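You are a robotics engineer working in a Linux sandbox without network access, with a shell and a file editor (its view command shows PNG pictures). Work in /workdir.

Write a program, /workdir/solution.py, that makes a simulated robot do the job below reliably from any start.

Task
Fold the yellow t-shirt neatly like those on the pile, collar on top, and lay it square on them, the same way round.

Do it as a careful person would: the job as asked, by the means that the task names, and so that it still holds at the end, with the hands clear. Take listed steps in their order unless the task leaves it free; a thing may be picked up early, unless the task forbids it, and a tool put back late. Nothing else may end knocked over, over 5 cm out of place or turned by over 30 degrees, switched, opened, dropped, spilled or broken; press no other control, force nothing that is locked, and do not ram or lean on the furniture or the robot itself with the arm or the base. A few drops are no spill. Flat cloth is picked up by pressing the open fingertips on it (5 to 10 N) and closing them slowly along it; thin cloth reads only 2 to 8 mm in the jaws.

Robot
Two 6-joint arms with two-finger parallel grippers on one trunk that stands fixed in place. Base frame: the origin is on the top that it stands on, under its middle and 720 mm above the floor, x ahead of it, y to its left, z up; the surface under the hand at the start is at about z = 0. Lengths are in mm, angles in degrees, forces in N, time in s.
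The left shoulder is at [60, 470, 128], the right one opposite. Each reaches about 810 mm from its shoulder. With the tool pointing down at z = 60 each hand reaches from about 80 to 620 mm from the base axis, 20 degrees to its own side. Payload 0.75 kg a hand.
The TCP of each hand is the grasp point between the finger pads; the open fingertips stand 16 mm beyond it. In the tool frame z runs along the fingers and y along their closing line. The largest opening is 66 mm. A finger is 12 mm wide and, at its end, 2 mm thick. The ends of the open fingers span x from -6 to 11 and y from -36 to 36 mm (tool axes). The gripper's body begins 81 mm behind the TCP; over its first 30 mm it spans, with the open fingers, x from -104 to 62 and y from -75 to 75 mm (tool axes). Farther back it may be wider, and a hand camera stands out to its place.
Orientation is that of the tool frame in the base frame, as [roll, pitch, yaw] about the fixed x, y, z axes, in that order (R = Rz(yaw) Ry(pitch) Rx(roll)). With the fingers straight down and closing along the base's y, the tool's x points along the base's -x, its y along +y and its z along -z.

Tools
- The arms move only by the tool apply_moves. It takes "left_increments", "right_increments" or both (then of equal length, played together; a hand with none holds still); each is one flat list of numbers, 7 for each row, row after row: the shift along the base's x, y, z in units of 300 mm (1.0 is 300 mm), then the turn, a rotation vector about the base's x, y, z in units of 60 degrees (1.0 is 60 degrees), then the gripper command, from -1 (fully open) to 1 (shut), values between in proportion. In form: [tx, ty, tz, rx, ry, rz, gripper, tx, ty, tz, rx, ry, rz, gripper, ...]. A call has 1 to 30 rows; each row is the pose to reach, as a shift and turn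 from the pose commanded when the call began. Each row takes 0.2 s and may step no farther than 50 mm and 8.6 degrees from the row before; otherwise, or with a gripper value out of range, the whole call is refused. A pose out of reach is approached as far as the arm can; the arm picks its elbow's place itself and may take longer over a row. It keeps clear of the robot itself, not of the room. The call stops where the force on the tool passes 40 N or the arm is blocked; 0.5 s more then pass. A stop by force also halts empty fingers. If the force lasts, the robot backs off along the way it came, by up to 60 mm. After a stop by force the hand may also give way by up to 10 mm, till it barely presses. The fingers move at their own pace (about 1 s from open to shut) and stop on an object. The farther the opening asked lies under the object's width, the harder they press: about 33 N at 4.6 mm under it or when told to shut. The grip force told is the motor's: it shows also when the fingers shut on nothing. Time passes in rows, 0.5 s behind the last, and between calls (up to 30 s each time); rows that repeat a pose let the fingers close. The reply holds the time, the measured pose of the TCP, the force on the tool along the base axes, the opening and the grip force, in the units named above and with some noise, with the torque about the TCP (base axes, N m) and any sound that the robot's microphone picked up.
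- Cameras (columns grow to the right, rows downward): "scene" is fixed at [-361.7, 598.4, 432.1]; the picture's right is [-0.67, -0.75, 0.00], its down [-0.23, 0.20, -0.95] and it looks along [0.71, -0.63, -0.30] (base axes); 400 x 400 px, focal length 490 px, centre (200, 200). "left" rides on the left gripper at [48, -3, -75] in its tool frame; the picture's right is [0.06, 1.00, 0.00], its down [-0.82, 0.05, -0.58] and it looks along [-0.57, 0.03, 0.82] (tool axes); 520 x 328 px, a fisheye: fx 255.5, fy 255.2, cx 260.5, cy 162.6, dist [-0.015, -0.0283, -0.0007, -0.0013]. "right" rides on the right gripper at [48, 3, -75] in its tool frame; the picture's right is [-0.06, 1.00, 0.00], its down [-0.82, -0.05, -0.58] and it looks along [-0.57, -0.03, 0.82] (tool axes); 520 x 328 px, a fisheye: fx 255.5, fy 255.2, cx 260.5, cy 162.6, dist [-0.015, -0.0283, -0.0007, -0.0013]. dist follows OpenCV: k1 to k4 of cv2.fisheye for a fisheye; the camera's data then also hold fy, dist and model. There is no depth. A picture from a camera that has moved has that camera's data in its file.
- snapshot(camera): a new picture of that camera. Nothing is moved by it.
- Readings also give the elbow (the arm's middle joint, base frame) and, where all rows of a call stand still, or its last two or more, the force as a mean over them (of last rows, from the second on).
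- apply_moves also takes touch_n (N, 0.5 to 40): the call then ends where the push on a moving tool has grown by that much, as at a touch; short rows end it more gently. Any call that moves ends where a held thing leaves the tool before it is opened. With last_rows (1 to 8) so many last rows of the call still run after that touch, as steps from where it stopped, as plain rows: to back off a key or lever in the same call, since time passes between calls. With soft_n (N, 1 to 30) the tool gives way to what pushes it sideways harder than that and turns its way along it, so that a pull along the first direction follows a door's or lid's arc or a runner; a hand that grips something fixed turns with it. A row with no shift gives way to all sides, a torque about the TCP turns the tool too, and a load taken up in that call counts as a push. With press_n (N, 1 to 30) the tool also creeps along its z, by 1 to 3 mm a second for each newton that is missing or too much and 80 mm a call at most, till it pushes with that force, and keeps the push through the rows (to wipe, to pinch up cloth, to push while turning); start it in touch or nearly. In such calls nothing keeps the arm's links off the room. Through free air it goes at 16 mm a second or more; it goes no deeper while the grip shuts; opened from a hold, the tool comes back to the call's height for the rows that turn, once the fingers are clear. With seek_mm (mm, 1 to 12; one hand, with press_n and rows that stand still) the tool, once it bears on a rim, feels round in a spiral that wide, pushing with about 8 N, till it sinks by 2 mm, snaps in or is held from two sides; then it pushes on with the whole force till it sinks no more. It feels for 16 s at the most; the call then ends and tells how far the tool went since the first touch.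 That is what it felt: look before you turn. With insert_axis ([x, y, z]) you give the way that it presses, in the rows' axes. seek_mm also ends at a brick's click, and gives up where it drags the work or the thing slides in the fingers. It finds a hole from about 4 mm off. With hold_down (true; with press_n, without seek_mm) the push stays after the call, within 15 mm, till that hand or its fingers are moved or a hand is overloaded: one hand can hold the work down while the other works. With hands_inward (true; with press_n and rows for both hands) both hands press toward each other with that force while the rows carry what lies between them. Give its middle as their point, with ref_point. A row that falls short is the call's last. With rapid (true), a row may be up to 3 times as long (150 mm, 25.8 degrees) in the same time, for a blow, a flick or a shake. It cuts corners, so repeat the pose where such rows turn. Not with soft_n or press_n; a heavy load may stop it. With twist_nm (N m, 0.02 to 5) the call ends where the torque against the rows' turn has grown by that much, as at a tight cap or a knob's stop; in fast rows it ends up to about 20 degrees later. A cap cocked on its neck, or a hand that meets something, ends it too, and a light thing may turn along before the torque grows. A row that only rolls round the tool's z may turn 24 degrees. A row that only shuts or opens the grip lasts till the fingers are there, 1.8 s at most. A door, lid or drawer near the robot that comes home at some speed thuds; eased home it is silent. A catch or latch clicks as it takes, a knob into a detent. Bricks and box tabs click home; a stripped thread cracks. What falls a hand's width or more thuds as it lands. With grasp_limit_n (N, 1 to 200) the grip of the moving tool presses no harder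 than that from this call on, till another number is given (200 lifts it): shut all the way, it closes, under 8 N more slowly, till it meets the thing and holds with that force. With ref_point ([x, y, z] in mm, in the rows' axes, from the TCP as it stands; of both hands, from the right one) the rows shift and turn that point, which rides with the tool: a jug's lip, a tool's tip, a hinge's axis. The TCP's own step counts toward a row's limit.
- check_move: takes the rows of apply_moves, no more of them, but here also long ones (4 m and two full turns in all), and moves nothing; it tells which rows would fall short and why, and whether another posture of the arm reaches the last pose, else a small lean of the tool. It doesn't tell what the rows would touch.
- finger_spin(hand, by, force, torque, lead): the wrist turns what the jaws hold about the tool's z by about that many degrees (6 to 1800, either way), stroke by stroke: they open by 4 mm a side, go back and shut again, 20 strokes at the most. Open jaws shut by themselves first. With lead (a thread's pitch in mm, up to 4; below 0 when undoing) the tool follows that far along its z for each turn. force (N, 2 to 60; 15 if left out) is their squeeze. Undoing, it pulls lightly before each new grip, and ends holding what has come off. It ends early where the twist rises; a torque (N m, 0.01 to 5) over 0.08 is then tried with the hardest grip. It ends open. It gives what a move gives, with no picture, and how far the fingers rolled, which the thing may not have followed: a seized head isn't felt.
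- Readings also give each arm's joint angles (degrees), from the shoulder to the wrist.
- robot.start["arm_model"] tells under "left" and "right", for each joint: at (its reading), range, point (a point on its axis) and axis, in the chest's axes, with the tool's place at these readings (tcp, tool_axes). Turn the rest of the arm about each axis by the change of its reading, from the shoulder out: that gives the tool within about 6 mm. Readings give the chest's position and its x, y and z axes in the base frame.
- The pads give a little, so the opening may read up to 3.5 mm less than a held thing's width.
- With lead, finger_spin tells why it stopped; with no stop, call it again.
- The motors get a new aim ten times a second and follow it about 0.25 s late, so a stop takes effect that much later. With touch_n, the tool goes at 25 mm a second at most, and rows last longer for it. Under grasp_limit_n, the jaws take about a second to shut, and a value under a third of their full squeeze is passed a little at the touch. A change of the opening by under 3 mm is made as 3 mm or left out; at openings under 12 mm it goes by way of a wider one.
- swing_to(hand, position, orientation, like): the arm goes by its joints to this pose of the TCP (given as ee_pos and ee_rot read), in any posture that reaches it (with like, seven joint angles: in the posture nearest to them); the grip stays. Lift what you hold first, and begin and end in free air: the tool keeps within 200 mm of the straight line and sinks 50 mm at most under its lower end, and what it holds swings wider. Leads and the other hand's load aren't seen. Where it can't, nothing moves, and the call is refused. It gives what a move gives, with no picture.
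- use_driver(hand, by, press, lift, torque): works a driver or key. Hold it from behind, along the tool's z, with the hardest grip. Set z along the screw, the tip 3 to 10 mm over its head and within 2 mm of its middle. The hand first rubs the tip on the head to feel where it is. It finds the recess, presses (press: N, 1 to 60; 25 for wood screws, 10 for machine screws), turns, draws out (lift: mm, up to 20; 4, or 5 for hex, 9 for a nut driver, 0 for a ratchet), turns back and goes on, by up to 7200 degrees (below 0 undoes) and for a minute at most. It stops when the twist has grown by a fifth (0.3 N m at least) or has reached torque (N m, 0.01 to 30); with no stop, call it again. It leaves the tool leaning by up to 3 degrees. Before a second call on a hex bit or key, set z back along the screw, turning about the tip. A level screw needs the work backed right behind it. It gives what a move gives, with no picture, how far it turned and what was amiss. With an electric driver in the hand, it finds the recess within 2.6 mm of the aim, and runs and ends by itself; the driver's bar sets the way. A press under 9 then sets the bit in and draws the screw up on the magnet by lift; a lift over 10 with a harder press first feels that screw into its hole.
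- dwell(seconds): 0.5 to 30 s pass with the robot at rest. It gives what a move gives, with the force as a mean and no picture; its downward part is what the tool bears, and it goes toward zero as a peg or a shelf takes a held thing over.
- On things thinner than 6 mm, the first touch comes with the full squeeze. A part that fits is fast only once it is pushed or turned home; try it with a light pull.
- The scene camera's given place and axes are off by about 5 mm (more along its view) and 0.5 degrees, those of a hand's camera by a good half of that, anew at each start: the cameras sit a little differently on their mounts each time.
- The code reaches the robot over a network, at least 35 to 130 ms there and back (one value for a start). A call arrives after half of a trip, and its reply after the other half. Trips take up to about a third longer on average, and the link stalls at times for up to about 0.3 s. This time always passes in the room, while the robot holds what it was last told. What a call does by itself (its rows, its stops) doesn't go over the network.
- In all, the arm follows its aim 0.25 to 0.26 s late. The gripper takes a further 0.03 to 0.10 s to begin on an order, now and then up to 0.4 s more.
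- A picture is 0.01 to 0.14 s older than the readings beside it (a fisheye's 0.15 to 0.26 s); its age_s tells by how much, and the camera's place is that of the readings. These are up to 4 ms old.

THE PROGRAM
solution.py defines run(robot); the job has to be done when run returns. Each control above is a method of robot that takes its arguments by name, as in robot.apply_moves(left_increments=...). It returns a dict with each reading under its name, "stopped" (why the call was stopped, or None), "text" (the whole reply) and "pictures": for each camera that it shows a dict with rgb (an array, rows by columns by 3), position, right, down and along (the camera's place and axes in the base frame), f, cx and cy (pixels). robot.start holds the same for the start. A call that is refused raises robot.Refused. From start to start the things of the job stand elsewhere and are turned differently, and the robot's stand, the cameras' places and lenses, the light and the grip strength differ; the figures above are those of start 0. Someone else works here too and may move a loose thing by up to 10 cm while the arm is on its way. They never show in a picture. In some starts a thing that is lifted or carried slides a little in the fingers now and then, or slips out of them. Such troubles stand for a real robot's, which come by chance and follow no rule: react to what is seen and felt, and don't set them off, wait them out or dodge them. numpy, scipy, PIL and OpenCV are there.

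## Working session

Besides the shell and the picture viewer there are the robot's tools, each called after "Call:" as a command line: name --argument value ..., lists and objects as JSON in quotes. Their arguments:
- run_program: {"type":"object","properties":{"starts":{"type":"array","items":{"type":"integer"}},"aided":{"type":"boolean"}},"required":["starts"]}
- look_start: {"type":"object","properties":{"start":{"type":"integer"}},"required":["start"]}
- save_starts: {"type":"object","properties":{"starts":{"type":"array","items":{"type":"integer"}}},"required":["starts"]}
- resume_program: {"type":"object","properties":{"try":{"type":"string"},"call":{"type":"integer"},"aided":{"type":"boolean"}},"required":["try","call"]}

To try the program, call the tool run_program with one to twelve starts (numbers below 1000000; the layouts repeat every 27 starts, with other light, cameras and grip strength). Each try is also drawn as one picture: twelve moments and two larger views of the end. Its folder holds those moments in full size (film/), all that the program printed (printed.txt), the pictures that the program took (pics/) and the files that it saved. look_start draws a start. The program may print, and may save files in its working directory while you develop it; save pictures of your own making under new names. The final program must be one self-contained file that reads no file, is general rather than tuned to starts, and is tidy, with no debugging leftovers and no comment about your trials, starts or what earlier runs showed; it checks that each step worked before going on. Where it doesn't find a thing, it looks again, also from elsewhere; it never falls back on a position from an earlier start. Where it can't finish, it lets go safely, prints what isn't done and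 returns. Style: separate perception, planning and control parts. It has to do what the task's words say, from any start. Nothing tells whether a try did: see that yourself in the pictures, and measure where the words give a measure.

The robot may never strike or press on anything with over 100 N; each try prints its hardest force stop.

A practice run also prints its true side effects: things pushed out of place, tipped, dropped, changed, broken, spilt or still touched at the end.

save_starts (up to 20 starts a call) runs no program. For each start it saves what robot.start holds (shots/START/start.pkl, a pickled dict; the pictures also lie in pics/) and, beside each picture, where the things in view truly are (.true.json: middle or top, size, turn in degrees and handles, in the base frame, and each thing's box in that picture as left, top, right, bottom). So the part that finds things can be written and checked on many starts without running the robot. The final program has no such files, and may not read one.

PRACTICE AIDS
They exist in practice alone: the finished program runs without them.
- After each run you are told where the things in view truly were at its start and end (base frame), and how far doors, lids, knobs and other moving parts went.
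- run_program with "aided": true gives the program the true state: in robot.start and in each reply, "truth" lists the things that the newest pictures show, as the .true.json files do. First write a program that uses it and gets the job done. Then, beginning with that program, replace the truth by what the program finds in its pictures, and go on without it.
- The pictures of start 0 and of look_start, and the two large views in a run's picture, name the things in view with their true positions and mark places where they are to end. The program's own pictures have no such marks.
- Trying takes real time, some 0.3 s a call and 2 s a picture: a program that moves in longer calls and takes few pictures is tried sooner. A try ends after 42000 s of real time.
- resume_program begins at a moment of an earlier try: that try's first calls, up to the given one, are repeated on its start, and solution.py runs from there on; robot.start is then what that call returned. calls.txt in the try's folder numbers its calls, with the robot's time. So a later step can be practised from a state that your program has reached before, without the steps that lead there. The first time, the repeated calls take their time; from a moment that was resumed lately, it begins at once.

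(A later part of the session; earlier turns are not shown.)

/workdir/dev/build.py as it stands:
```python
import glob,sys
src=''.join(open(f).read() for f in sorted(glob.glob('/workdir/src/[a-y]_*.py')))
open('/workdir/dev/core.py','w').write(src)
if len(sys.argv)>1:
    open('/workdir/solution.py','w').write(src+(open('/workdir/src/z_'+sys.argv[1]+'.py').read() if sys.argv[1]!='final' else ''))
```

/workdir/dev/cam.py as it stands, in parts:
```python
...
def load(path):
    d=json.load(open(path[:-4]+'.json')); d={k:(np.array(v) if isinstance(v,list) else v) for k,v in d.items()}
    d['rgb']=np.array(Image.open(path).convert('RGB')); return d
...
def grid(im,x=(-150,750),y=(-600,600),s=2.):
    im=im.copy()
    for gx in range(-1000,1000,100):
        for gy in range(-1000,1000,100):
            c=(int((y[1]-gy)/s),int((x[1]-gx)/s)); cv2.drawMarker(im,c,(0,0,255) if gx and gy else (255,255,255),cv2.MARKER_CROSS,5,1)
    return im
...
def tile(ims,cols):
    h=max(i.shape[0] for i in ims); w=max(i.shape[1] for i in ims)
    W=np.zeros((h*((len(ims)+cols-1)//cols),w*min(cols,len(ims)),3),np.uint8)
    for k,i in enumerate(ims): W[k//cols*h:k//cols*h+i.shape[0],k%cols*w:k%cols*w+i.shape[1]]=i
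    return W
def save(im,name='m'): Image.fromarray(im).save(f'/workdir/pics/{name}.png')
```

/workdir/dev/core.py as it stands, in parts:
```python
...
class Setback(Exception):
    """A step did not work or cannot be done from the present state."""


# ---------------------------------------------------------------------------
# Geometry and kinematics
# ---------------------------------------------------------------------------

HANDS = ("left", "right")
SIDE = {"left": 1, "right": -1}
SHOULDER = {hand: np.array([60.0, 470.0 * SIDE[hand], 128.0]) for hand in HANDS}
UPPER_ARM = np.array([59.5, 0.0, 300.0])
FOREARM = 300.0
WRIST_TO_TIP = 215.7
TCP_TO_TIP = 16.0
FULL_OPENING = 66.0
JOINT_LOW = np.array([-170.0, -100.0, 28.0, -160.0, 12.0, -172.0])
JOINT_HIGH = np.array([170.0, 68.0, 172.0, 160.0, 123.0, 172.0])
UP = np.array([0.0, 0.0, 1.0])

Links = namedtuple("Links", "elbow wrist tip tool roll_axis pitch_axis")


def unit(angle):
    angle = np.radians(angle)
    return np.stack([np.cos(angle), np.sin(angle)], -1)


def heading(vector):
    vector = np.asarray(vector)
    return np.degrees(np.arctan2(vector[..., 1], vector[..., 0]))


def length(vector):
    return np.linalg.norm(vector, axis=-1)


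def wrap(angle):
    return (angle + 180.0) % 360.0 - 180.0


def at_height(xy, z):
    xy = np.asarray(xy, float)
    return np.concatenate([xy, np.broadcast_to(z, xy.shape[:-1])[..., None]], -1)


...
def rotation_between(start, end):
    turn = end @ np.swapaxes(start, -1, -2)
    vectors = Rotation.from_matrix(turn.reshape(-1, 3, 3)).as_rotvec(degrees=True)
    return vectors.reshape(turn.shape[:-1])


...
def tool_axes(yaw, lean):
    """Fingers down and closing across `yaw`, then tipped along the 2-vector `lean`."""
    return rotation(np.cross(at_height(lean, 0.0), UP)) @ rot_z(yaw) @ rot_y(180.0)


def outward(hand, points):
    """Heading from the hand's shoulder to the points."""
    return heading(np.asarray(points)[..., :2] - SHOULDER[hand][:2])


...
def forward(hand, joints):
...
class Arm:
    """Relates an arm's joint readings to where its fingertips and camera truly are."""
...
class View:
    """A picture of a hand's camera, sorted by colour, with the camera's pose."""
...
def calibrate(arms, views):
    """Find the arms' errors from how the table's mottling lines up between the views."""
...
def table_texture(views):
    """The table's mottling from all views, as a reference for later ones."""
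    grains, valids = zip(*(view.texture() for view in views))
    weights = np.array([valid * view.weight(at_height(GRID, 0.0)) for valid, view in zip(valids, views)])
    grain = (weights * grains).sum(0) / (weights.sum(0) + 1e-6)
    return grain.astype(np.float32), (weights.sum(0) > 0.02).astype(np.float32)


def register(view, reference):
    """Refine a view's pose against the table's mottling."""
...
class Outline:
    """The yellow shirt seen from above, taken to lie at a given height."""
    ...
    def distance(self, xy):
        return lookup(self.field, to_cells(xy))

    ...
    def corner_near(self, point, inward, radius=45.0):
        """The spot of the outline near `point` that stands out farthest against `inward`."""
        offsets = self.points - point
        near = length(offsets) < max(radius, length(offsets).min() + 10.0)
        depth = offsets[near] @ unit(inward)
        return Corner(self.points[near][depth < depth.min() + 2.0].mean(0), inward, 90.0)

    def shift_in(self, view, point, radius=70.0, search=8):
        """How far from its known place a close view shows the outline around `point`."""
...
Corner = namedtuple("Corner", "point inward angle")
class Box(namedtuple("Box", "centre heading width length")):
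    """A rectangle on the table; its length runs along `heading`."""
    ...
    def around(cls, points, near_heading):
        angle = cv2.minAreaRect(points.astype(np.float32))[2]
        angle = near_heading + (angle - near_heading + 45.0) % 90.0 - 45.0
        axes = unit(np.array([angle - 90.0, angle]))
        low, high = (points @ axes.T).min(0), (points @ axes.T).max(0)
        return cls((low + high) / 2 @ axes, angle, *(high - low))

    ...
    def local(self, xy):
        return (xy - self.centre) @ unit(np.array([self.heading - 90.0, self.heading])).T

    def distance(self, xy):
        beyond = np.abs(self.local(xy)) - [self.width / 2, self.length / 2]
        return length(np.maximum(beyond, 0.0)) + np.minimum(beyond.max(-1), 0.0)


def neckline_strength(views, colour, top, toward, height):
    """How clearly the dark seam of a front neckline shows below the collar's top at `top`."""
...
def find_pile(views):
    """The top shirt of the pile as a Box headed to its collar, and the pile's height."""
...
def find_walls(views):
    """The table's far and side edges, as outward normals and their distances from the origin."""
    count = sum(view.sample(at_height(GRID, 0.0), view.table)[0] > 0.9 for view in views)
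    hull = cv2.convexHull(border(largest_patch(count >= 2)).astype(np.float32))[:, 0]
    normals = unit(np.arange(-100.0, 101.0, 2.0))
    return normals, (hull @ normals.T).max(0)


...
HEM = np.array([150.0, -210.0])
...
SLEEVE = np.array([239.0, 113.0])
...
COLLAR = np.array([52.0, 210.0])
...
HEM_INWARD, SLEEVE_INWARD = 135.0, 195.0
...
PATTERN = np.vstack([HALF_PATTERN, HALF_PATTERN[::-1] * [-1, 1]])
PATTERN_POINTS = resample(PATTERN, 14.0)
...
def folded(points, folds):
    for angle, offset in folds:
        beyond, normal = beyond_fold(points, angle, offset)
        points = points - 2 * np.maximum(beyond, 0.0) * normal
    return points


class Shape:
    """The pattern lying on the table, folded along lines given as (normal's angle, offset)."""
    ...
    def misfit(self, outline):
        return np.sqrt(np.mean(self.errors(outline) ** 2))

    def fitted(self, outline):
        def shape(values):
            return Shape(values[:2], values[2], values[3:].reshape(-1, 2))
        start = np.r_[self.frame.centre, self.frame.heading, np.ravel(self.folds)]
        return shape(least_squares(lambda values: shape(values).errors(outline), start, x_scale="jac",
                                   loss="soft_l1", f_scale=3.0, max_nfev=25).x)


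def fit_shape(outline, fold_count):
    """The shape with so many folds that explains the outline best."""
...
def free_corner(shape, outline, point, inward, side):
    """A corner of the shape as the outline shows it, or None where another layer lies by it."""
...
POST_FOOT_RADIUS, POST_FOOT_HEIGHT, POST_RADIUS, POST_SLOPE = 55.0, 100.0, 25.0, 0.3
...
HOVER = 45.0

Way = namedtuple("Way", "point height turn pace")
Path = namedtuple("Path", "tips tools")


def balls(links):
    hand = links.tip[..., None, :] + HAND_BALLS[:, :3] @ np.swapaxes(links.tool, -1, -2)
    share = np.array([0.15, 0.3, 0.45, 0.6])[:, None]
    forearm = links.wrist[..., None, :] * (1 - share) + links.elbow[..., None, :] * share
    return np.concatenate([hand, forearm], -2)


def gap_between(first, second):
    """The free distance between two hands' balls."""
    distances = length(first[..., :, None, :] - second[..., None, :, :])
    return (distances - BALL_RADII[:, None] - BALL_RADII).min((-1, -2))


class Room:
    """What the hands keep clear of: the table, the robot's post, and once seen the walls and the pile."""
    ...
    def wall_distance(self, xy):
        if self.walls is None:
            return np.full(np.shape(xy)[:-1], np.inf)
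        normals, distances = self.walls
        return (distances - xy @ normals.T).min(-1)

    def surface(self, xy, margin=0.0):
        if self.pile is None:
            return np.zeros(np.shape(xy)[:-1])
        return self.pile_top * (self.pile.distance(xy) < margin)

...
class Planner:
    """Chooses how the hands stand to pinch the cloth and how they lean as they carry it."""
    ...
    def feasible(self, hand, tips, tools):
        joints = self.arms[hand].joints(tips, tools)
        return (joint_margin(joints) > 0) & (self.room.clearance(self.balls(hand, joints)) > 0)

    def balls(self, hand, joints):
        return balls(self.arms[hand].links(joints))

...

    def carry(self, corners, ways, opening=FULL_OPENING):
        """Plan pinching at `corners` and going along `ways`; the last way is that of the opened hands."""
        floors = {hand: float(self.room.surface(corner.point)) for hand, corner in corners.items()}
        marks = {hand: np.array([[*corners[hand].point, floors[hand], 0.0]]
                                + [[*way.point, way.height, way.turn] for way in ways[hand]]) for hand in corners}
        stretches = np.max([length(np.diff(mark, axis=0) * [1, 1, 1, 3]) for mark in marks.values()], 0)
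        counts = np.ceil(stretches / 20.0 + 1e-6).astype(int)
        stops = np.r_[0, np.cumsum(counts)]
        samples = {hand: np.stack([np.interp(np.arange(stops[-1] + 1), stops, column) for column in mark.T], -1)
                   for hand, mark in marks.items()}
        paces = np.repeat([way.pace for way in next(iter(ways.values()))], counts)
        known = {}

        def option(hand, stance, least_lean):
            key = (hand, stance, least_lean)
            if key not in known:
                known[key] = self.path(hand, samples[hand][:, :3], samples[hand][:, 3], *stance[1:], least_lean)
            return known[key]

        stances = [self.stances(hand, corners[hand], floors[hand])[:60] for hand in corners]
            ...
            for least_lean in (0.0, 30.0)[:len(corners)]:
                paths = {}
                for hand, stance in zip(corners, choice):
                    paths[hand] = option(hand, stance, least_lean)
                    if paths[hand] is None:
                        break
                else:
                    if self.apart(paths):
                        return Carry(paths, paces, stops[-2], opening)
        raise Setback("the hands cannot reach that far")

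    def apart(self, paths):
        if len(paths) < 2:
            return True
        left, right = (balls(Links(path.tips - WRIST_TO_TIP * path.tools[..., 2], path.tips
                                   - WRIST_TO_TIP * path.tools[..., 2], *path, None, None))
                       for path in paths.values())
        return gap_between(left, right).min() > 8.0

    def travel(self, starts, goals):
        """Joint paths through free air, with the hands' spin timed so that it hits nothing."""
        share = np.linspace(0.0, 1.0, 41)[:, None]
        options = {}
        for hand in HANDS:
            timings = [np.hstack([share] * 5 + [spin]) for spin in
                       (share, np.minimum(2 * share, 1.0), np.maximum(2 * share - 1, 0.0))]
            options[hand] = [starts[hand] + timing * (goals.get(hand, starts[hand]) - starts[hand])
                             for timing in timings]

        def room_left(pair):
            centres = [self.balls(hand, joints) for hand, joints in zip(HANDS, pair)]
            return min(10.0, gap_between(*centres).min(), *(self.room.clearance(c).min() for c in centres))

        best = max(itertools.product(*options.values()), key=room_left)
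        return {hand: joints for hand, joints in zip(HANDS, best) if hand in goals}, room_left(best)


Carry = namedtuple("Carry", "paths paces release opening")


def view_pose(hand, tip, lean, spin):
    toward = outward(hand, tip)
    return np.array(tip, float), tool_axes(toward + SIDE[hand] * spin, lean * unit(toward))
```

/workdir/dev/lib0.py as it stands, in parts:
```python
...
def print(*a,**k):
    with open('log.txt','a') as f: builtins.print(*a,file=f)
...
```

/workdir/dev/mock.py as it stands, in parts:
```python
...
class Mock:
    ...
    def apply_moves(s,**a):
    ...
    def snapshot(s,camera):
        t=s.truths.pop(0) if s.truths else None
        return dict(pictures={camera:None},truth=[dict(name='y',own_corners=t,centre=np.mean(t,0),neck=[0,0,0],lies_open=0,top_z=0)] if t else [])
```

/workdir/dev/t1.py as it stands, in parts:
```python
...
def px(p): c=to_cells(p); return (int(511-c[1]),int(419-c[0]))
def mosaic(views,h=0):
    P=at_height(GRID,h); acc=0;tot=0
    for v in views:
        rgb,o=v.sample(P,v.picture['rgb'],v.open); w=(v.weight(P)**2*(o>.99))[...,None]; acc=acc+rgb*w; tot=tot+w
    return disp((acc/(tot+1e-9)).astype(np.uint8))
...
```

```bash
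cd /workdir/src
python3 - <<'E'
s=open('d_planning.py').read()
s=s.replace('''Way = namedtuple("Way", "point height turn pace")
Path = namedtuple("Path", "tips tools")
''','''# A waypoint: the turn counts from the pinch, the pace is in mm a row, and a rest ends a leg.
Way = namedtuple("Way", "point height turn pace rest", defaults=(0.0, 40.0, False))
Path = namedtuple("Path", "tips tools")
Carry = namedtuple("Carry", "paths paces rests")
''').replace('''Carry = namedtuple("Carry", "paths paces release opening")


''','')
s=s.replace("def carry(self, corners, ways, opening=FULL_OPENING):","def carry(self, corners, ways):")
s=s.replace('''        paces = np.repeat([way.pace for way in next(iter(ways.values()))], counts)
''','''        lead = next(iter(ways.values()))
        paces = np.repeat([way.pace for way in lead], counts)
        rests = [0] + [stop for stop, way in zip(stops[1:], lead) if way.rest]
''').replace("return Carry(paths, paces, stops[-2], opening)","return Carry(paths, paces, rests)")
s=s.replace('''the last way is that of the opened hands."""''','''the last leg is that of the opened hands."""''')
a=s.index("    def apart"); b=s.index("    def travel")
s=s[:a]+'''    def apart(self, paths):
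        centres = [self.balls(hand, self.arms[hand].joints(*path)) for hand, path in paths.items()]
        return len(centres) < 2 or gap_between(*centres).min() > 8.0

'''+s[b:]
s+='''
# ---------------------------------------------------------------------------
# Planning: what to do with the cloth
# ---------------------------------------------------------------------------

REACH = 725.0
PINCH_DEPTH = 14.0
SIDE_HANG = 450.0
LET_GO, RETREAT = 9.0, 75.0


def inset(corner, depth=PINCH_DEPTH):
    return corner._replace(point=corner.point + depth * unit(corner.inward))


def choose_placement(room, width):
    """Where the flat shirt is to lie so that the hands reach all its folds with most to spare."""
    x, y, toward = (grid.ravel() for grid in np.meshgrid(
        np.arange(240.0, 480.0, 8.0), np.arange(-20.0, 240.0, 8.0), np.arange(85.0, 141.0, 2.5)))
    centres = np.stack([x, y], -1)
    axes = unit(np.stack([toward - 90.0, toward], -1))

    def place(*points):
        return centres[:, None] + np.array(points) @ axes

    def reach(hand, *points):
        return REACH - length(place(*points) - SHOULDER[hand][:2])

    near = np.array([-1, 1])
    hem, sleeve = HEM + PINCH_DEPTH * unit(HEM_INWARD), SLEEVE + PINCH_DEPTH * unit(SLEEVE_INWARD)
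    hung = sleeve + SIDE_HANG * unit(heading(SLEEVE - HEM) + 90.0)
    outline = place(*PATTERN_POINTS[::3])
    margins = [reach("right", hem, hem * near), reach("left", sleeve),
               reach("left", [width / 2 - 12.0, hem[1]]) + 15.0, reach("right", [12.0 - width / 2, 185.0]),
               room.wall_distance(place(hem, sleeve)) - 45.0,
               room.pile.distance(outline) - 5.0, room.pile.distance(place(hem * near)) - 45.0,
               length(outline) - POST_FOOT_RADIUS - 20.0, length(place(sleeve * near)) - 125.0,
               length(place(hung) - SHOULDER["left"][:2]) - 200.0]
    best = np.hstack(margins).min(1).argmax()
    return Shape(centres[best], toward[best])


def letting_go(point, floor, turn, pace=25.0):
    return [Way(point, floor + LET_GO, turn, pace, True), Way(point, floor + RETREAT, turn, 40.0, True)]


def dragging(room, corner, escape, turn):
    """Pull a corner out toward `escape`, let the shirt hang from it and trail it over the table."""
    start = np.array([260.0, -10.0])
    toward = next((angle for angle in np.arange(50.0, 90.0, 2.0)
                   if room.wall_distance(start + 470.0 * unit(angle)) > 110.0), 90.0)
    turn = wrap(toward + 180.0 - corner.inward) + turn
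    clear = corner.point + 80.0 * unit(escape)
    floor = float(room.surface(corner.point))
    return [Way(corner.point + 20.0 * unit(escape), floor + 35.0), Way(clear, floor + 100.0),
            Way(0.8 * clear + 0.2 * start, 300.0, 0.4 * turn, 45.0), Way(start, 520.0, turn, 45.0, True),
            Way(start + 60.0 * unit(toward), 450.0, turn, 35.0), Way(start + 430.0 * unit(toward), 60.0, turn, 45.0),
            *letting_go(start + 470.0 * unit(toward), 0.0, turn)]


def laying(room, starts, ends, toward, hang, drag):
    """Lift the cloth until it hangs free, and lay it down along `toward` with the hands at `ends`."""
    def across(corners):
        return heading(corners["left"].point - corners["right"].point)

    floor = float(max(room.surface(end.point, 30.0) for end in ends.values()))
    ways = {}
    for hand, start in starts.items():
        end = ends[hand]
        turn = wrap(end.inward - start.inward)
        if len(starts) == 2:
            to_other = 90.0 + 90.0 * SIDE[hand]
            turn = (wrap(across(ends) - across(starts)) + wrap(end.inward - across(ends) - to_other)
                    - wrap(start.inward - across(starts) - to_other))
        hung = end.point - (hang + drag - 20.0) * unit(toward)
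        rise = float(room.surface(start.point))
        ways[hand] = [Way(start.point, rise + 40.0, 0.0, 30.0),
                      Way(0.7 * start.point + 0.3 * hung, floor + 0.7 * hang + 20.0, 0.3 * turn, 45.0),
                      Way(hung, floor + hang + 25.0, turn, 45.0, True),
                      Way(hung + 40.0 * unit(toward), floor + hang - 25.0, turn, 30.0),
                      Way(end.point - (drag + 25.0) * unit(toward), floor + 40.0, turn),
                      *letting_go(end.point, floor, turn)]
    return ways


def folding(start, end, floor):
    """A low arc that rolls the cloth over from one point to another."""
    span = length(end - start)
    top = min(30.0 + 0.25 * span, 85.0)
    arc = [(0.06, 0.55), (0.25, 0.9), (0.5, 1.0), (0.75, 0.85), (0.93, 0.45)]
    return [Way(start + share * (end - start), floor + rise * top, 0.0, 32.0) for share, rise in arc] \\
        + letting_go(end, floor, 0.0, 20.0)

'''
open('d_planning.py','w').write(s)
E
cat > e_control.py <<'E'

# ---------------------------------------------------------------------------
# Control
# ---------------------------------------------------------------------------

# Camera stations of both hands: fingertips, outward lean, spin.
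LOOK = [(((420, 200, 370), 25, 160), ((420, -150, 350), 28, 160)),
        (((220, 190, 300), 15, 150), ((170, -200, 310), 15, 150)),
        (((440, 100, 360), 35, 125), ((440, -120, 370), 35, 125))]
LOOK_AGAIN = [(((330, 120, 360), 25, 160), ((330, -150, 350), 25, 160)),
              (((400, 200, 280), 0, 90), ((400, -170, 280), 0, 90))]
SURVEY = [(((420, 130, 180), 35, 90), ((420, -150, 180), 35, 90)),
          (((400, 200, 200), 0, 0), ((400, -170, 200), 0, 0)),
          (((410, 190, 250), 10, -80), ((410, -170, 250), 10, -80))]

ROW_SHIFT, ROW_TURN, CALL_ROWS = 46.0, 8.0, 30
PINCH_OPENING = 46.0
PRESS_DEPTH = 5.0
HOLDING_WIDTH = 1.0


def tcp(links):
    return links.tip - TCP_TO_TIP * links.tool[..., 2]


class Hands:
    """Moves both arms along joint paths, pinches and releases, and takes pictures."""

    def __init__(self, robot, room):
        self.robot, self.room, self.reading = robot, room, robot.start
        self.arms = {hand: Arm(hand) for hand in HANDS}
        self.planner = Planner(self.arms, room)
        self.aims = {hand: self.joints(hand) for hand in HANDS}
        self.openings = dict.fromkeys(HANDS, FULL_OPENING)
        self.adrift = set(HANDS)

    def joints(self, hand):
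        mirror = -SIDE[hand]
        return np.delete(self.reading[hand + "_joint angles"], 2) * [mirror, 1, 1, mirror, 1, mirror]

    def tip(self, hand):
        return self.arms[hand].links(self.joints(hand)).tip

    def holding(self, hand):
        return self.reading[hand + "_grip_width"] > HOLDING_WIDTH

    def play(self, rows):
        """Send rows of joint angles, in as many calls as they need."""
        while len(next(iter(rows.values()))):
            increments = {}
            for hand, joints in rows.items():
                origin, links = forward(hand, self.aims[hand]), forward(hand, joints[:CALL_ROWS])
                grip = np.full(len(links.tip), 1.0 - 2.0 * self.openings[hand] / FULL_OPENING)
                increments[hand] = np.c_[(tcp(links) - tcp(origin)) / 300.0,
                                         rotation_between(origin.tool, links.tool) / 60.0, grip]
            turned = np.max([length(values[:, 3:6]) for values in increments.values()], 0) * 60.0
            count = np.argmax(np.r_[turned, 180.0] > 170.0)
            self.reading = self.robot.apply_moves(**{hand + "_increments": values[:count].ravel().tolist()
                                                     for hand, values in increments.items()})
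            for hand, joints in rows.items():
                self.aims[hand] = joints[count - 1]
                if self.reading["stopped"] or length(self.tip(hand) - self.arms[hand].links(self.aims[hand]).tip) > 70:
                    self.aims.update({hand: self.joints(hand) for hand in rows})
                    self.adrift.update(rows)
                    raise Setback(self.reading["stopped"] or f"the {hand} hand fell short")
            rows = {hand: joints[count:] for hand, joints in rows.items()}

    def follow(self, paths, paces=ROW_SHIFT, wait_before=0, wait_after=0):
        """Go from the present aims along joint paths of equal length."""
        paths = {hand: np.vstack([self.aims[hand], joints]) for hand, joints in paths.items()}
        needs = []
        for hand, joints in paths.items():
            links = forward(hand, joints)
            needs += [length(np.diff(tcp(links), axis=0)) / np.minimum(paces, ROW_SHIFT),
                      length(rotation_between(links.tool[:-1], links.tool[1:])) / ROW_TURN]
        clock = np.r_[0.0, np.cumsum(np.max(needs, 0) + 1e-6)]
        ticks = np.linspace(0.0, clock[-1], int(np.ceil(clock[-1])) + 1)[1:]
        ticks = np.r_[[0.0] * wait_before, ticks, [clock[-1]] * wait_after]
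        self.play({hand: np.stack([np.interp(ticks, clock, column) for column in joints.T], -1)
                   for hand, joints in paths.items()})

    def travel(self, goals, descents=None):
        """Go through free air with open hands, and let the arms come to rest."""
        paths, room_left = self.planner.travel(self.aims, goals)
        if room_left < 0.0 and len(goals) == 2:
            for order in itertools.permutations(HANDS):
                halfway = {**self.aims, order[0]: goals[order[0]]}
                if min(self.planner.travel(self.aims, {order[0]: goals[order[0]]})[1],
                       self.planner.travel(halfway, goals)[1]) > room_left:
                    self.travel({order[0]: goals[order[0]]})
                    paths, _ = self.planner.travel(self.aims, goals)
                    break
        if descents:
            paths = {hand: np.vstack([joints, np.linspace(goals[hand], descents[hand], 5)])
                     for hand, joints in paths.items()}
        self.openings.update(dict.fromkeys(goals, FULL_OPENING))
        self.follow(paths, wait_after=3)

    def bend_elbows(self):
        """Get a stretched arm to bend the usual way: with the wrist at its limit it cannot bend the other."""
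        for hand in HANDS:
            joints = self.aims[hand].copy()
            if joints[2] < 20.0:
                joints[2], joints[4] = max(joints[2], 11.2), 126.0
                self.follow({hand: np.linspace(joints, joints + [0, -15, 30, 0, 0, 0], 10)}, 20.0)

    def anchor(self):
        """Tell the robot the aims outright, where its own may have come to differ from them."""
        for hand in sorted(self.adrift):
            links = forward(hand, self.aims[hand])
            angles = Rotation.from_matrix(links.tool).as_euler("xyz", degrees=True)
            self.reading = self.robot.swing_to(hand=hand, position=tcp(links).tolist(), orientation=angles.tolist(),
                                               like=list(self.reading[hand + "_joint angles"]))
        self.adrift.clear()

    def view(self, hand):
        return View(self.arms[hand], self.robot.snapshot(camera=hand)["pictures"][hand], self.joints(hand))

    def views(self, stations):
        views = []
        for station in stations:
            self.travel({hand: self.arms[hand].joints(*view_pose(hand, *pose)) for hand, pose in zip(HANDS, station)})
            views += [self.view(hand) for hand in HANDS]
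        self.anchor()
        return views

    def pinch(self, poses, outline):
        """Look closely, press the open fingertips on the cloth and shut them. Returns the corrections."""
        hovers = {hand: self.arms[hand].joints(tip + HOVER * UP, tool) for hand, (tip, tool) in poses.items()}
        self.travel({hand: joints - [0, 8, 0, 0, 0, 0] for hand, joints in hovers.items()}, hovers)
        shifts, lags, goals = {}, {}, {}
        for hand, (tip, _) in poses.items():
            shifts[hand] = at_height(outline.shift_in(self.view(hand), tip[:2]), 0.0)
            lags[hand] = self.tip(hand) - (tip + HOVER * UP)
            goals[hand] = tip + shifts[hand] - lags[hand] - PRESS_DEPTH * UP
            self.openings[hand] = PINCH_OPENING
        heights, paces = np.array([25.0, 12.0, 0.0]), np.array([25.0, 13.0, 12.0])
        for _ in range(4):
            self.follow({hand: self.arms[hand].joints(goals[hand] + heights[:, None] * UP, tool)
                         for hand, (_, tool) in poses.items()}, paces)
            held_up = {hand: (self.tip(hand) - goals[hand] - lags[hand])[2] for hand in poses}
            if min(held_up.values()) > 0.5 * PRESS_DEPTH:
                break
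            for hand in poses:
                goals[hand] = goals[hand] - (PRESS_DEPTH - held_up[hand]) * UP
            heights, paces = np.zeros(1), 12.0
        self.openings.update(dict.fromkeys(poses, 0.0))
        self.play({hand: self.aims[hand][None] for hand in poses})
        if not all(self.holding(hand) for hand in poses):
            raise Setback("the fingers caught no cloth")
        return shifts

    def carry(self, plan, outline):
        """Pinch the cloth, take it along the planned paths, and let go before their last leg."""
        shifts = self.pinch({hand: (path.tips[0], path.tools[0]) for hand, path in plan.paths.items()}, outline)
        paths = {hand: self.arms[hand].joints(path.tips + shifts[hand], path.tools)
                 for hand, path in plan.paths.items()}
        for first, last in zip(plan.rests, plan.rests[1:]):
            releasing = last == plan.rests[-1]
            if releasing:
                self.openings.update(dict.fromkeys(paths, PINCH_OPENING))
            self.follow({hand: joints[first + 1:last + 1] for hand, joints in paths.items()},
                        plan.paces[first:last], wait_before=int(releasing))
            if not all(self.holding(hand) for hand in paths):
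                raise Setback("the cloth slipped out of the fingers")

    def upright(self, hand, height):
        """Joint angles that put the hand at a height over its spot, as upright as it can stand there."""
        links = self.arms[hand].links(self.aims[hand])
        tip = at_height(links.tip[:2], height + self.room.surface(links.tip[:2], 40.0))
        toward = outward(hand, tip)
        tools = tool_axes(toward - self.aims[hand][5], Planner.LEANS[:, None] * unit(toward))
        usable = self.planner.feasible(hand, tip, tools)
        return self.arms[hand].joints(tip, tools[usable.argmax()]) if usable.any() else self.aims[hand]

    def let_go(self):
        """Put down whatever the hands hold and lift them clear."""
        shut = [hand for hand in HANDS if self.openings[hand] == 0.0]
        high = [hand for hand in shut if self.holding(hand) and self.tip(hand)[2] > 90.0]
        if high:
            self.follow({hand: np.linspace(self.aims[hand], self.upright(hand, 70.0), 20) for hand in high})
        self.openings.update(dict.fromkeys(shut, PINCH_OPENING))
        self.follow({hand: self.aims[hand] - np.linspace(0.0, 8.0 * (self.tip(hand)[2] < 150.0), 5)[:, None]
                     * [0, 1, 0, 0, 0, 0] for hand in HANDS}, wait_before=1)

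E
cat > f_job.py <<'E'

# ---------------------------------------------------------------------------
# The job
# ---------------------------------------------------------------------------

STEP_LIMIT = 24
FITS = 6.0
FRONT_SEAM = 0.02


class Job:
    """Looks at the shirt, decides on the next step and has the hands do it."""

    def __init__(self, robot):
        self.room = Room()
        self.hands = Hands(robot, self.room)
        self.reference = self.placement = None
        self.expected = []
        self.dragged = None

    def survey(self):
        self.hands.bend_elbows()
        views = self.hands.views(LOOK + LOOK_AGAIN + SURVEY)
        calibrate(self.hands.arms, views)
        self.reference = table_texture(views)
        self.room.walls = find_walls(views)
        self.room.pile, self.room.pile_top = find_pile(views)
        self.placement = choose_placement(self.room, self.room.pile.width)

    def views(self, stations):
        views = self.hands.views(stations)
        for view in views:
            register(view, self.reference)
        return views

    def look(self, height):
        views = self.views(LOOK)
        try:
            outline = Outline(views, height)
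            if outline.hidden < 0.02:
                return outline
        except Setback:
            pass
        return Outline(views + self.views(LOOK_AGAIN), height)

    def attempt(self, outline, options):
        """Carry out the first of the options, pairs of corners and ways, that the hands can reach."""
        for corners, ways in options:
            try:
                plan = self.hands.planner.carry(corners, ways)
            except Setback:
                continue
            self.hands.carry(plan, outline)
            return corners, ways
        raise Unreachable("the hands cannot reach the shirt as it lies")

    def drag(self, outline, corners=None):
        """Hang the shirt from one corner and trail it out on the table."""
        def awkwardness(corner):
            return corner.angle + 0.8 * abs(wrap(outward("left", outline.centre) - corner.inward))

        options = (({hand: inset(corner)},
                    {hand: dragging(self.room, inset(corner), corner.inward + 180.0 + swerve, self.DRAG_TURN + more)})
                   for hand in HANDS[:1] for corner in corners or sorted(outline.corners(), key=awkwardness)
                   for swerve in (0.0, -45.0, 45.0, -90.0, 90.0) for more in (0.0, 360.0, -360.0))
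        _, ways = self.attempt(outline, options)
        self.dragged = ways["left"][-1].point

    def lay_by_side(self, outline, sleeve, hem):
        """Hold the shirt by a sleeve and the hem corner under it, and lay it flat in its place."""
        starts = {"left": inset(sleeve), "right": inset(hem)}
        ends = {"left": inset(self.placement.corner(SLEEVE, SLEEVE_INWARD, 1)),
                "right": inset(self.placement.corner(HEM, HEM_INWARD, 1))}
        toward = heading(ends["left"].point - ends["right"].point) - 90.0
        self.attempt(outline, ((starts, laying(self.room, starts, ends, toward, SIDE_HANG, drag))
                               for drag in (40.0, 20.0, 0.0, -30.0)))

    def lay_by_ends(self, outline, first, second, gap):
        """Hold the shirt by two corners so far apart, and lay it out across the table."""
        first, second = sorted([inset(first), inset(second)], key=lambda corner: -corner.point[1])
        starts = {"left": first, "right": second}
        middle = np.array([min(self.room.wall_distance(np.zeros(2) + [300.0, 0.0]) + 220.0, 570.0), 70.0])
        ends = {hand: Corner(middle + [0.0, SIDE[hand] * (gap / 2 - PINCH_DEPTH)], -105.0 * SIDE[hand], 90.0)
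                for hand in HANDS}
        self.attempt(outline, [(starts, laying(self.room, starts, ends, 0.0, 300.0, 40.0))])

    def side_pairs(self, shape, outline):
        """The sleeves that lie free together with the hem corner under them, nearest first."""
        pairs = [(free_corner(shape, outline, SLEEVE, SLEEVE_INWARD, side),
                  free_corner(shape, outline, HEM, HEM_INWARD, side)) for side in (1, -1)]
        return sorted((pair for pair in pairs if all(pair)), key=lambda pair: pair[0].point[0] + pair[1].point[0])

    def spread(self, outline, dragged):
        """Take the next step toward a shirt that lies flat."""
        shape = fit_shape(outline, 1)
        if shape.misfit(outline) < FITS:
            for sleeve, hem in self.side_pairs(shape, outline):
                try:
                    return self.lay_by_side(outline, sleeve, hem)
                except Unreachable:
                    continue
        if dragged is not None:
            corners = outline.corners()
            apex = min(corners, key=lambda corner: length(corner.point - dragged))
            tail = max(corners, key=lambda corner: length(corner.point - apex.point))
            hem = self.hem_under(outline, apex)
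            try:
                if hem is not None:
                    return self.lay_by_side(outline, apex, hem)
            except Unreachable:
                pass
            try:
                return self.lay_by_ends(outline, apex, tail, min(length(tail.point - apex.point), 470.0))
            except Unreachable:
                pass
        self.drag(outline)

    def fold_side(self, outline, shape, side):
        corners = {"left": shape.corner(SLEEVE, SLEEVE_INWARD, side), "right": shape.corner(HEM, HEM_INWARD, side)}
        corners = {hand: inset(outline.corner_near(*corner[:2])) for hand, corner in corners.items()}
        fold = (90.0 - 90.0 * side, self.room.pile.width / 2 + 2.0)
        ways = {hand: folding(corner.point, shape.frame.place(folded(shape.frame.local(corner.point), [fold])), 3.0)
                for hand, corner in corners.items()}
        self.expected = [Shape(shape.frame.centre, shape.frame.heading, shape.folds + [fold]), shape]
        self.attempt(outline, [(corners, ways)])

    def end_corners(self, outline, box, end):
        """The two corners at one end of a folded shirt, keyed by the side they are on."""
        return {side: outline.corner_near(box.place([side * box.width / 2, end * box.length / 2]),
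                                          box.heading + 180.0 * (end > 0) + 45.0 * side * -end, 60.0)
                for side in (1, -1)}

    def fold_half(self, outline, shape):
        box = Box.around(outline.points, shape.frame.heading)
        starts, ends = self.end_corners(outline, box, self.FOLD_END), self.end_corners(outline, box, -self.FOLD_END)
        options = []
        for side in (1, -1):
            sides = {"left": side, "right": -side}
            options.append(({hand: inset(starts[side]) for hand, side in sides.items()},
                            {hand: folding(inset(starts[side]).point, inset(ends[side]).point, 6.0)
                             for hand, side in sides.items()}))
        half = (90.0 * self.FOLD_END, -7.0 * self.FOLD_END)
        self.expected = [Shape(shape.frame.centre, shape.frame.heading, shape.folds + [half]), shape]
        self.attempt(outline, options)

    def stack(self, outline, shape):
        box = Box.around(outline.points, shape.frame.heading + 180.0 * (self.FOLD_END > 0))
        pile = self.room.pile
        target = Box(pile.centre, pile.heading, box.width, box.length)
        options = []
        if self.TWO_HANDS:
            corners = self.end_corners(outline, box, 1)
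            flip = self.FOLD_END
            starts = {"left": inset(corners[-flip], 18.0), "right": inset(corners[flip], 18.0)}
            ends = {hand: Corner(target.place(box.local(corner.point) * [flip, 1]),
                                 target.heading + flip * wrap(corner.inward - box.heading), 90.0)
                    for hand, corner in starts.items()}
            hang = box.length / 2 + np.mean([box.local(corner.point)[1] for corner in starts.values()])
            options += [(starts, laying(self.room, starts, ends, target.heading, hang, drag)) for drag in (15.0, -10.0)]
        along = np.arange(box.length / 2, 0.0, -1.0)
        neck = along[np.argmax(outline.distance(box.place(np.c_[0 * along, along])) < 0)] - 12.0
        starts = {"right": Corner(box.place([0.0, neck]), box.heading + 90.0, 180.0)}
        ends = {"right": Corner(target.place([0.0, neck]), target.heading + 90.0 * self.FOLD_END, 180.0)}
        options.append((starts, laying(self.room, starts, ends, target.heading, box.length / 2 + neck, 15.0)))
        self.attempt(outline, options)
        self.stacked = True

    def recognise(self, outline):
        """The shirt's shape if it lies as expected after the last step, as before it, or flat."""
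        shapes = [shape.fitted(outline) for shape in self.expected]
        shapes = [fit for fit, shape in zip(shapes, self.expected) if fit.misfit(outline) < FITS
                  and np.abs(np.subtract(fit.folds, shape.folds)).max(initial=0.0) < 25.0]
        if shapes:
            return shapes[0]
        shape = fit_shape(outline, 0)
        return shape if shape.misfit(outline) < FITS else None

    def face_up(self, outline, shape):
        top = shape.frame.place([0.0, COLLAR[1]])
        return neckline_strength(outline.views, "yellow", top, shape.frame.heading, 3.0) > FRONT_SEAM

    def step(self):
        outline = self.look(3.0 + 1.5 * len(self.expected[0].folds) if self.expected else 3.0)
        shape = self.recognise(outline)
        dragged, self.dragged, self.expected = self.dragged, None, [shape] if shape else []
        if shape is None:
            self.spread(outline, dragged)
        elif not shape.folds and self.face_up(outline, shape):
            self.expected = []
            pairs = self.side_pairs(shape, outline)
            self.lay_by_side(outline, *pairs[0])
        elif len(shape.folds) < 2:
            self.fold_side(outline, shape, 1 - 2 * len(shape.folds))
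        elif len(shape.folds) == 2:
            self.fold_half(outline, shape)
        else:
            self.stack(outline, shape)

E
python3 - <<'E'
s=open('a_geometry.py').read()
s=s.replace('''    """A step did not work or cannot be done from the present state."""
''','''    """A step did not work."""


class Unreachable(Setback):
    """A step cannot be done from where things lie; nothing has moved."""
''')
open('a_geometry.py','w').write(s)
s=open('d_planning.py').read()
s=s.replace('raise Setback("the hands cannot reach that far")','raise Unreachable("the hands cannot reach that far")')
open('d_planning.py','w').write(s)
E
cd /workdir; python3 dev/build.py; cat > /tmp/t.py <<'E'
import sys; sys.path.insert(0,'/workdir/dev')
from t1 import *
import core
ims=[]
for st in (0,2,3,4,5,6,10,14,15,17,21,22):
    arms,V,pile,z,w=pickle.load(open(f'/tmp/cal_{st}.pkl','rb'))
    room=Room(); room.walls=w; room.pile,room.pile_top=pile,z
    src=open('dev/core.py').read()
    t=time.time(); sh=choose_placement(room,pile.width); print(st,sh.frame.centre,sh.frame.heading,round(time.time()-t,1))
    im=mosaic(V,3); cv2.polylines(im,[np.array([px(p) for p in sh.place(PATTERN)])],True,(0,0,255))
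    for h in HANDS: cv2.circle(im,px(SHOULDER[h][:2]),290,(255,255,255))
    ims.append(im[:,40:-40])
save(tile(ims,4),'a')
E
python3 /tmp/t.py
```

```text
0 [376.  84.] 117.5 0.2
2 [384.  76.] 120.0 0.2
3 [376.  84.] 117.5 0.2
4 [376.  84.] 117.5 0.2
5 [360.  68.] 110.0 0.2
6 [384.  84.] 117.5 0.2
10 [376.  84.] 117.5 0.2
14 [296.  52.] 97.5 0.1
15 [344.  12.] 140.0 0.2
17 [384.  84.] 117.5 0.1
21 [360.  68.] 110.0 0.2
22 [384.  84.] 117.5 0.1
```

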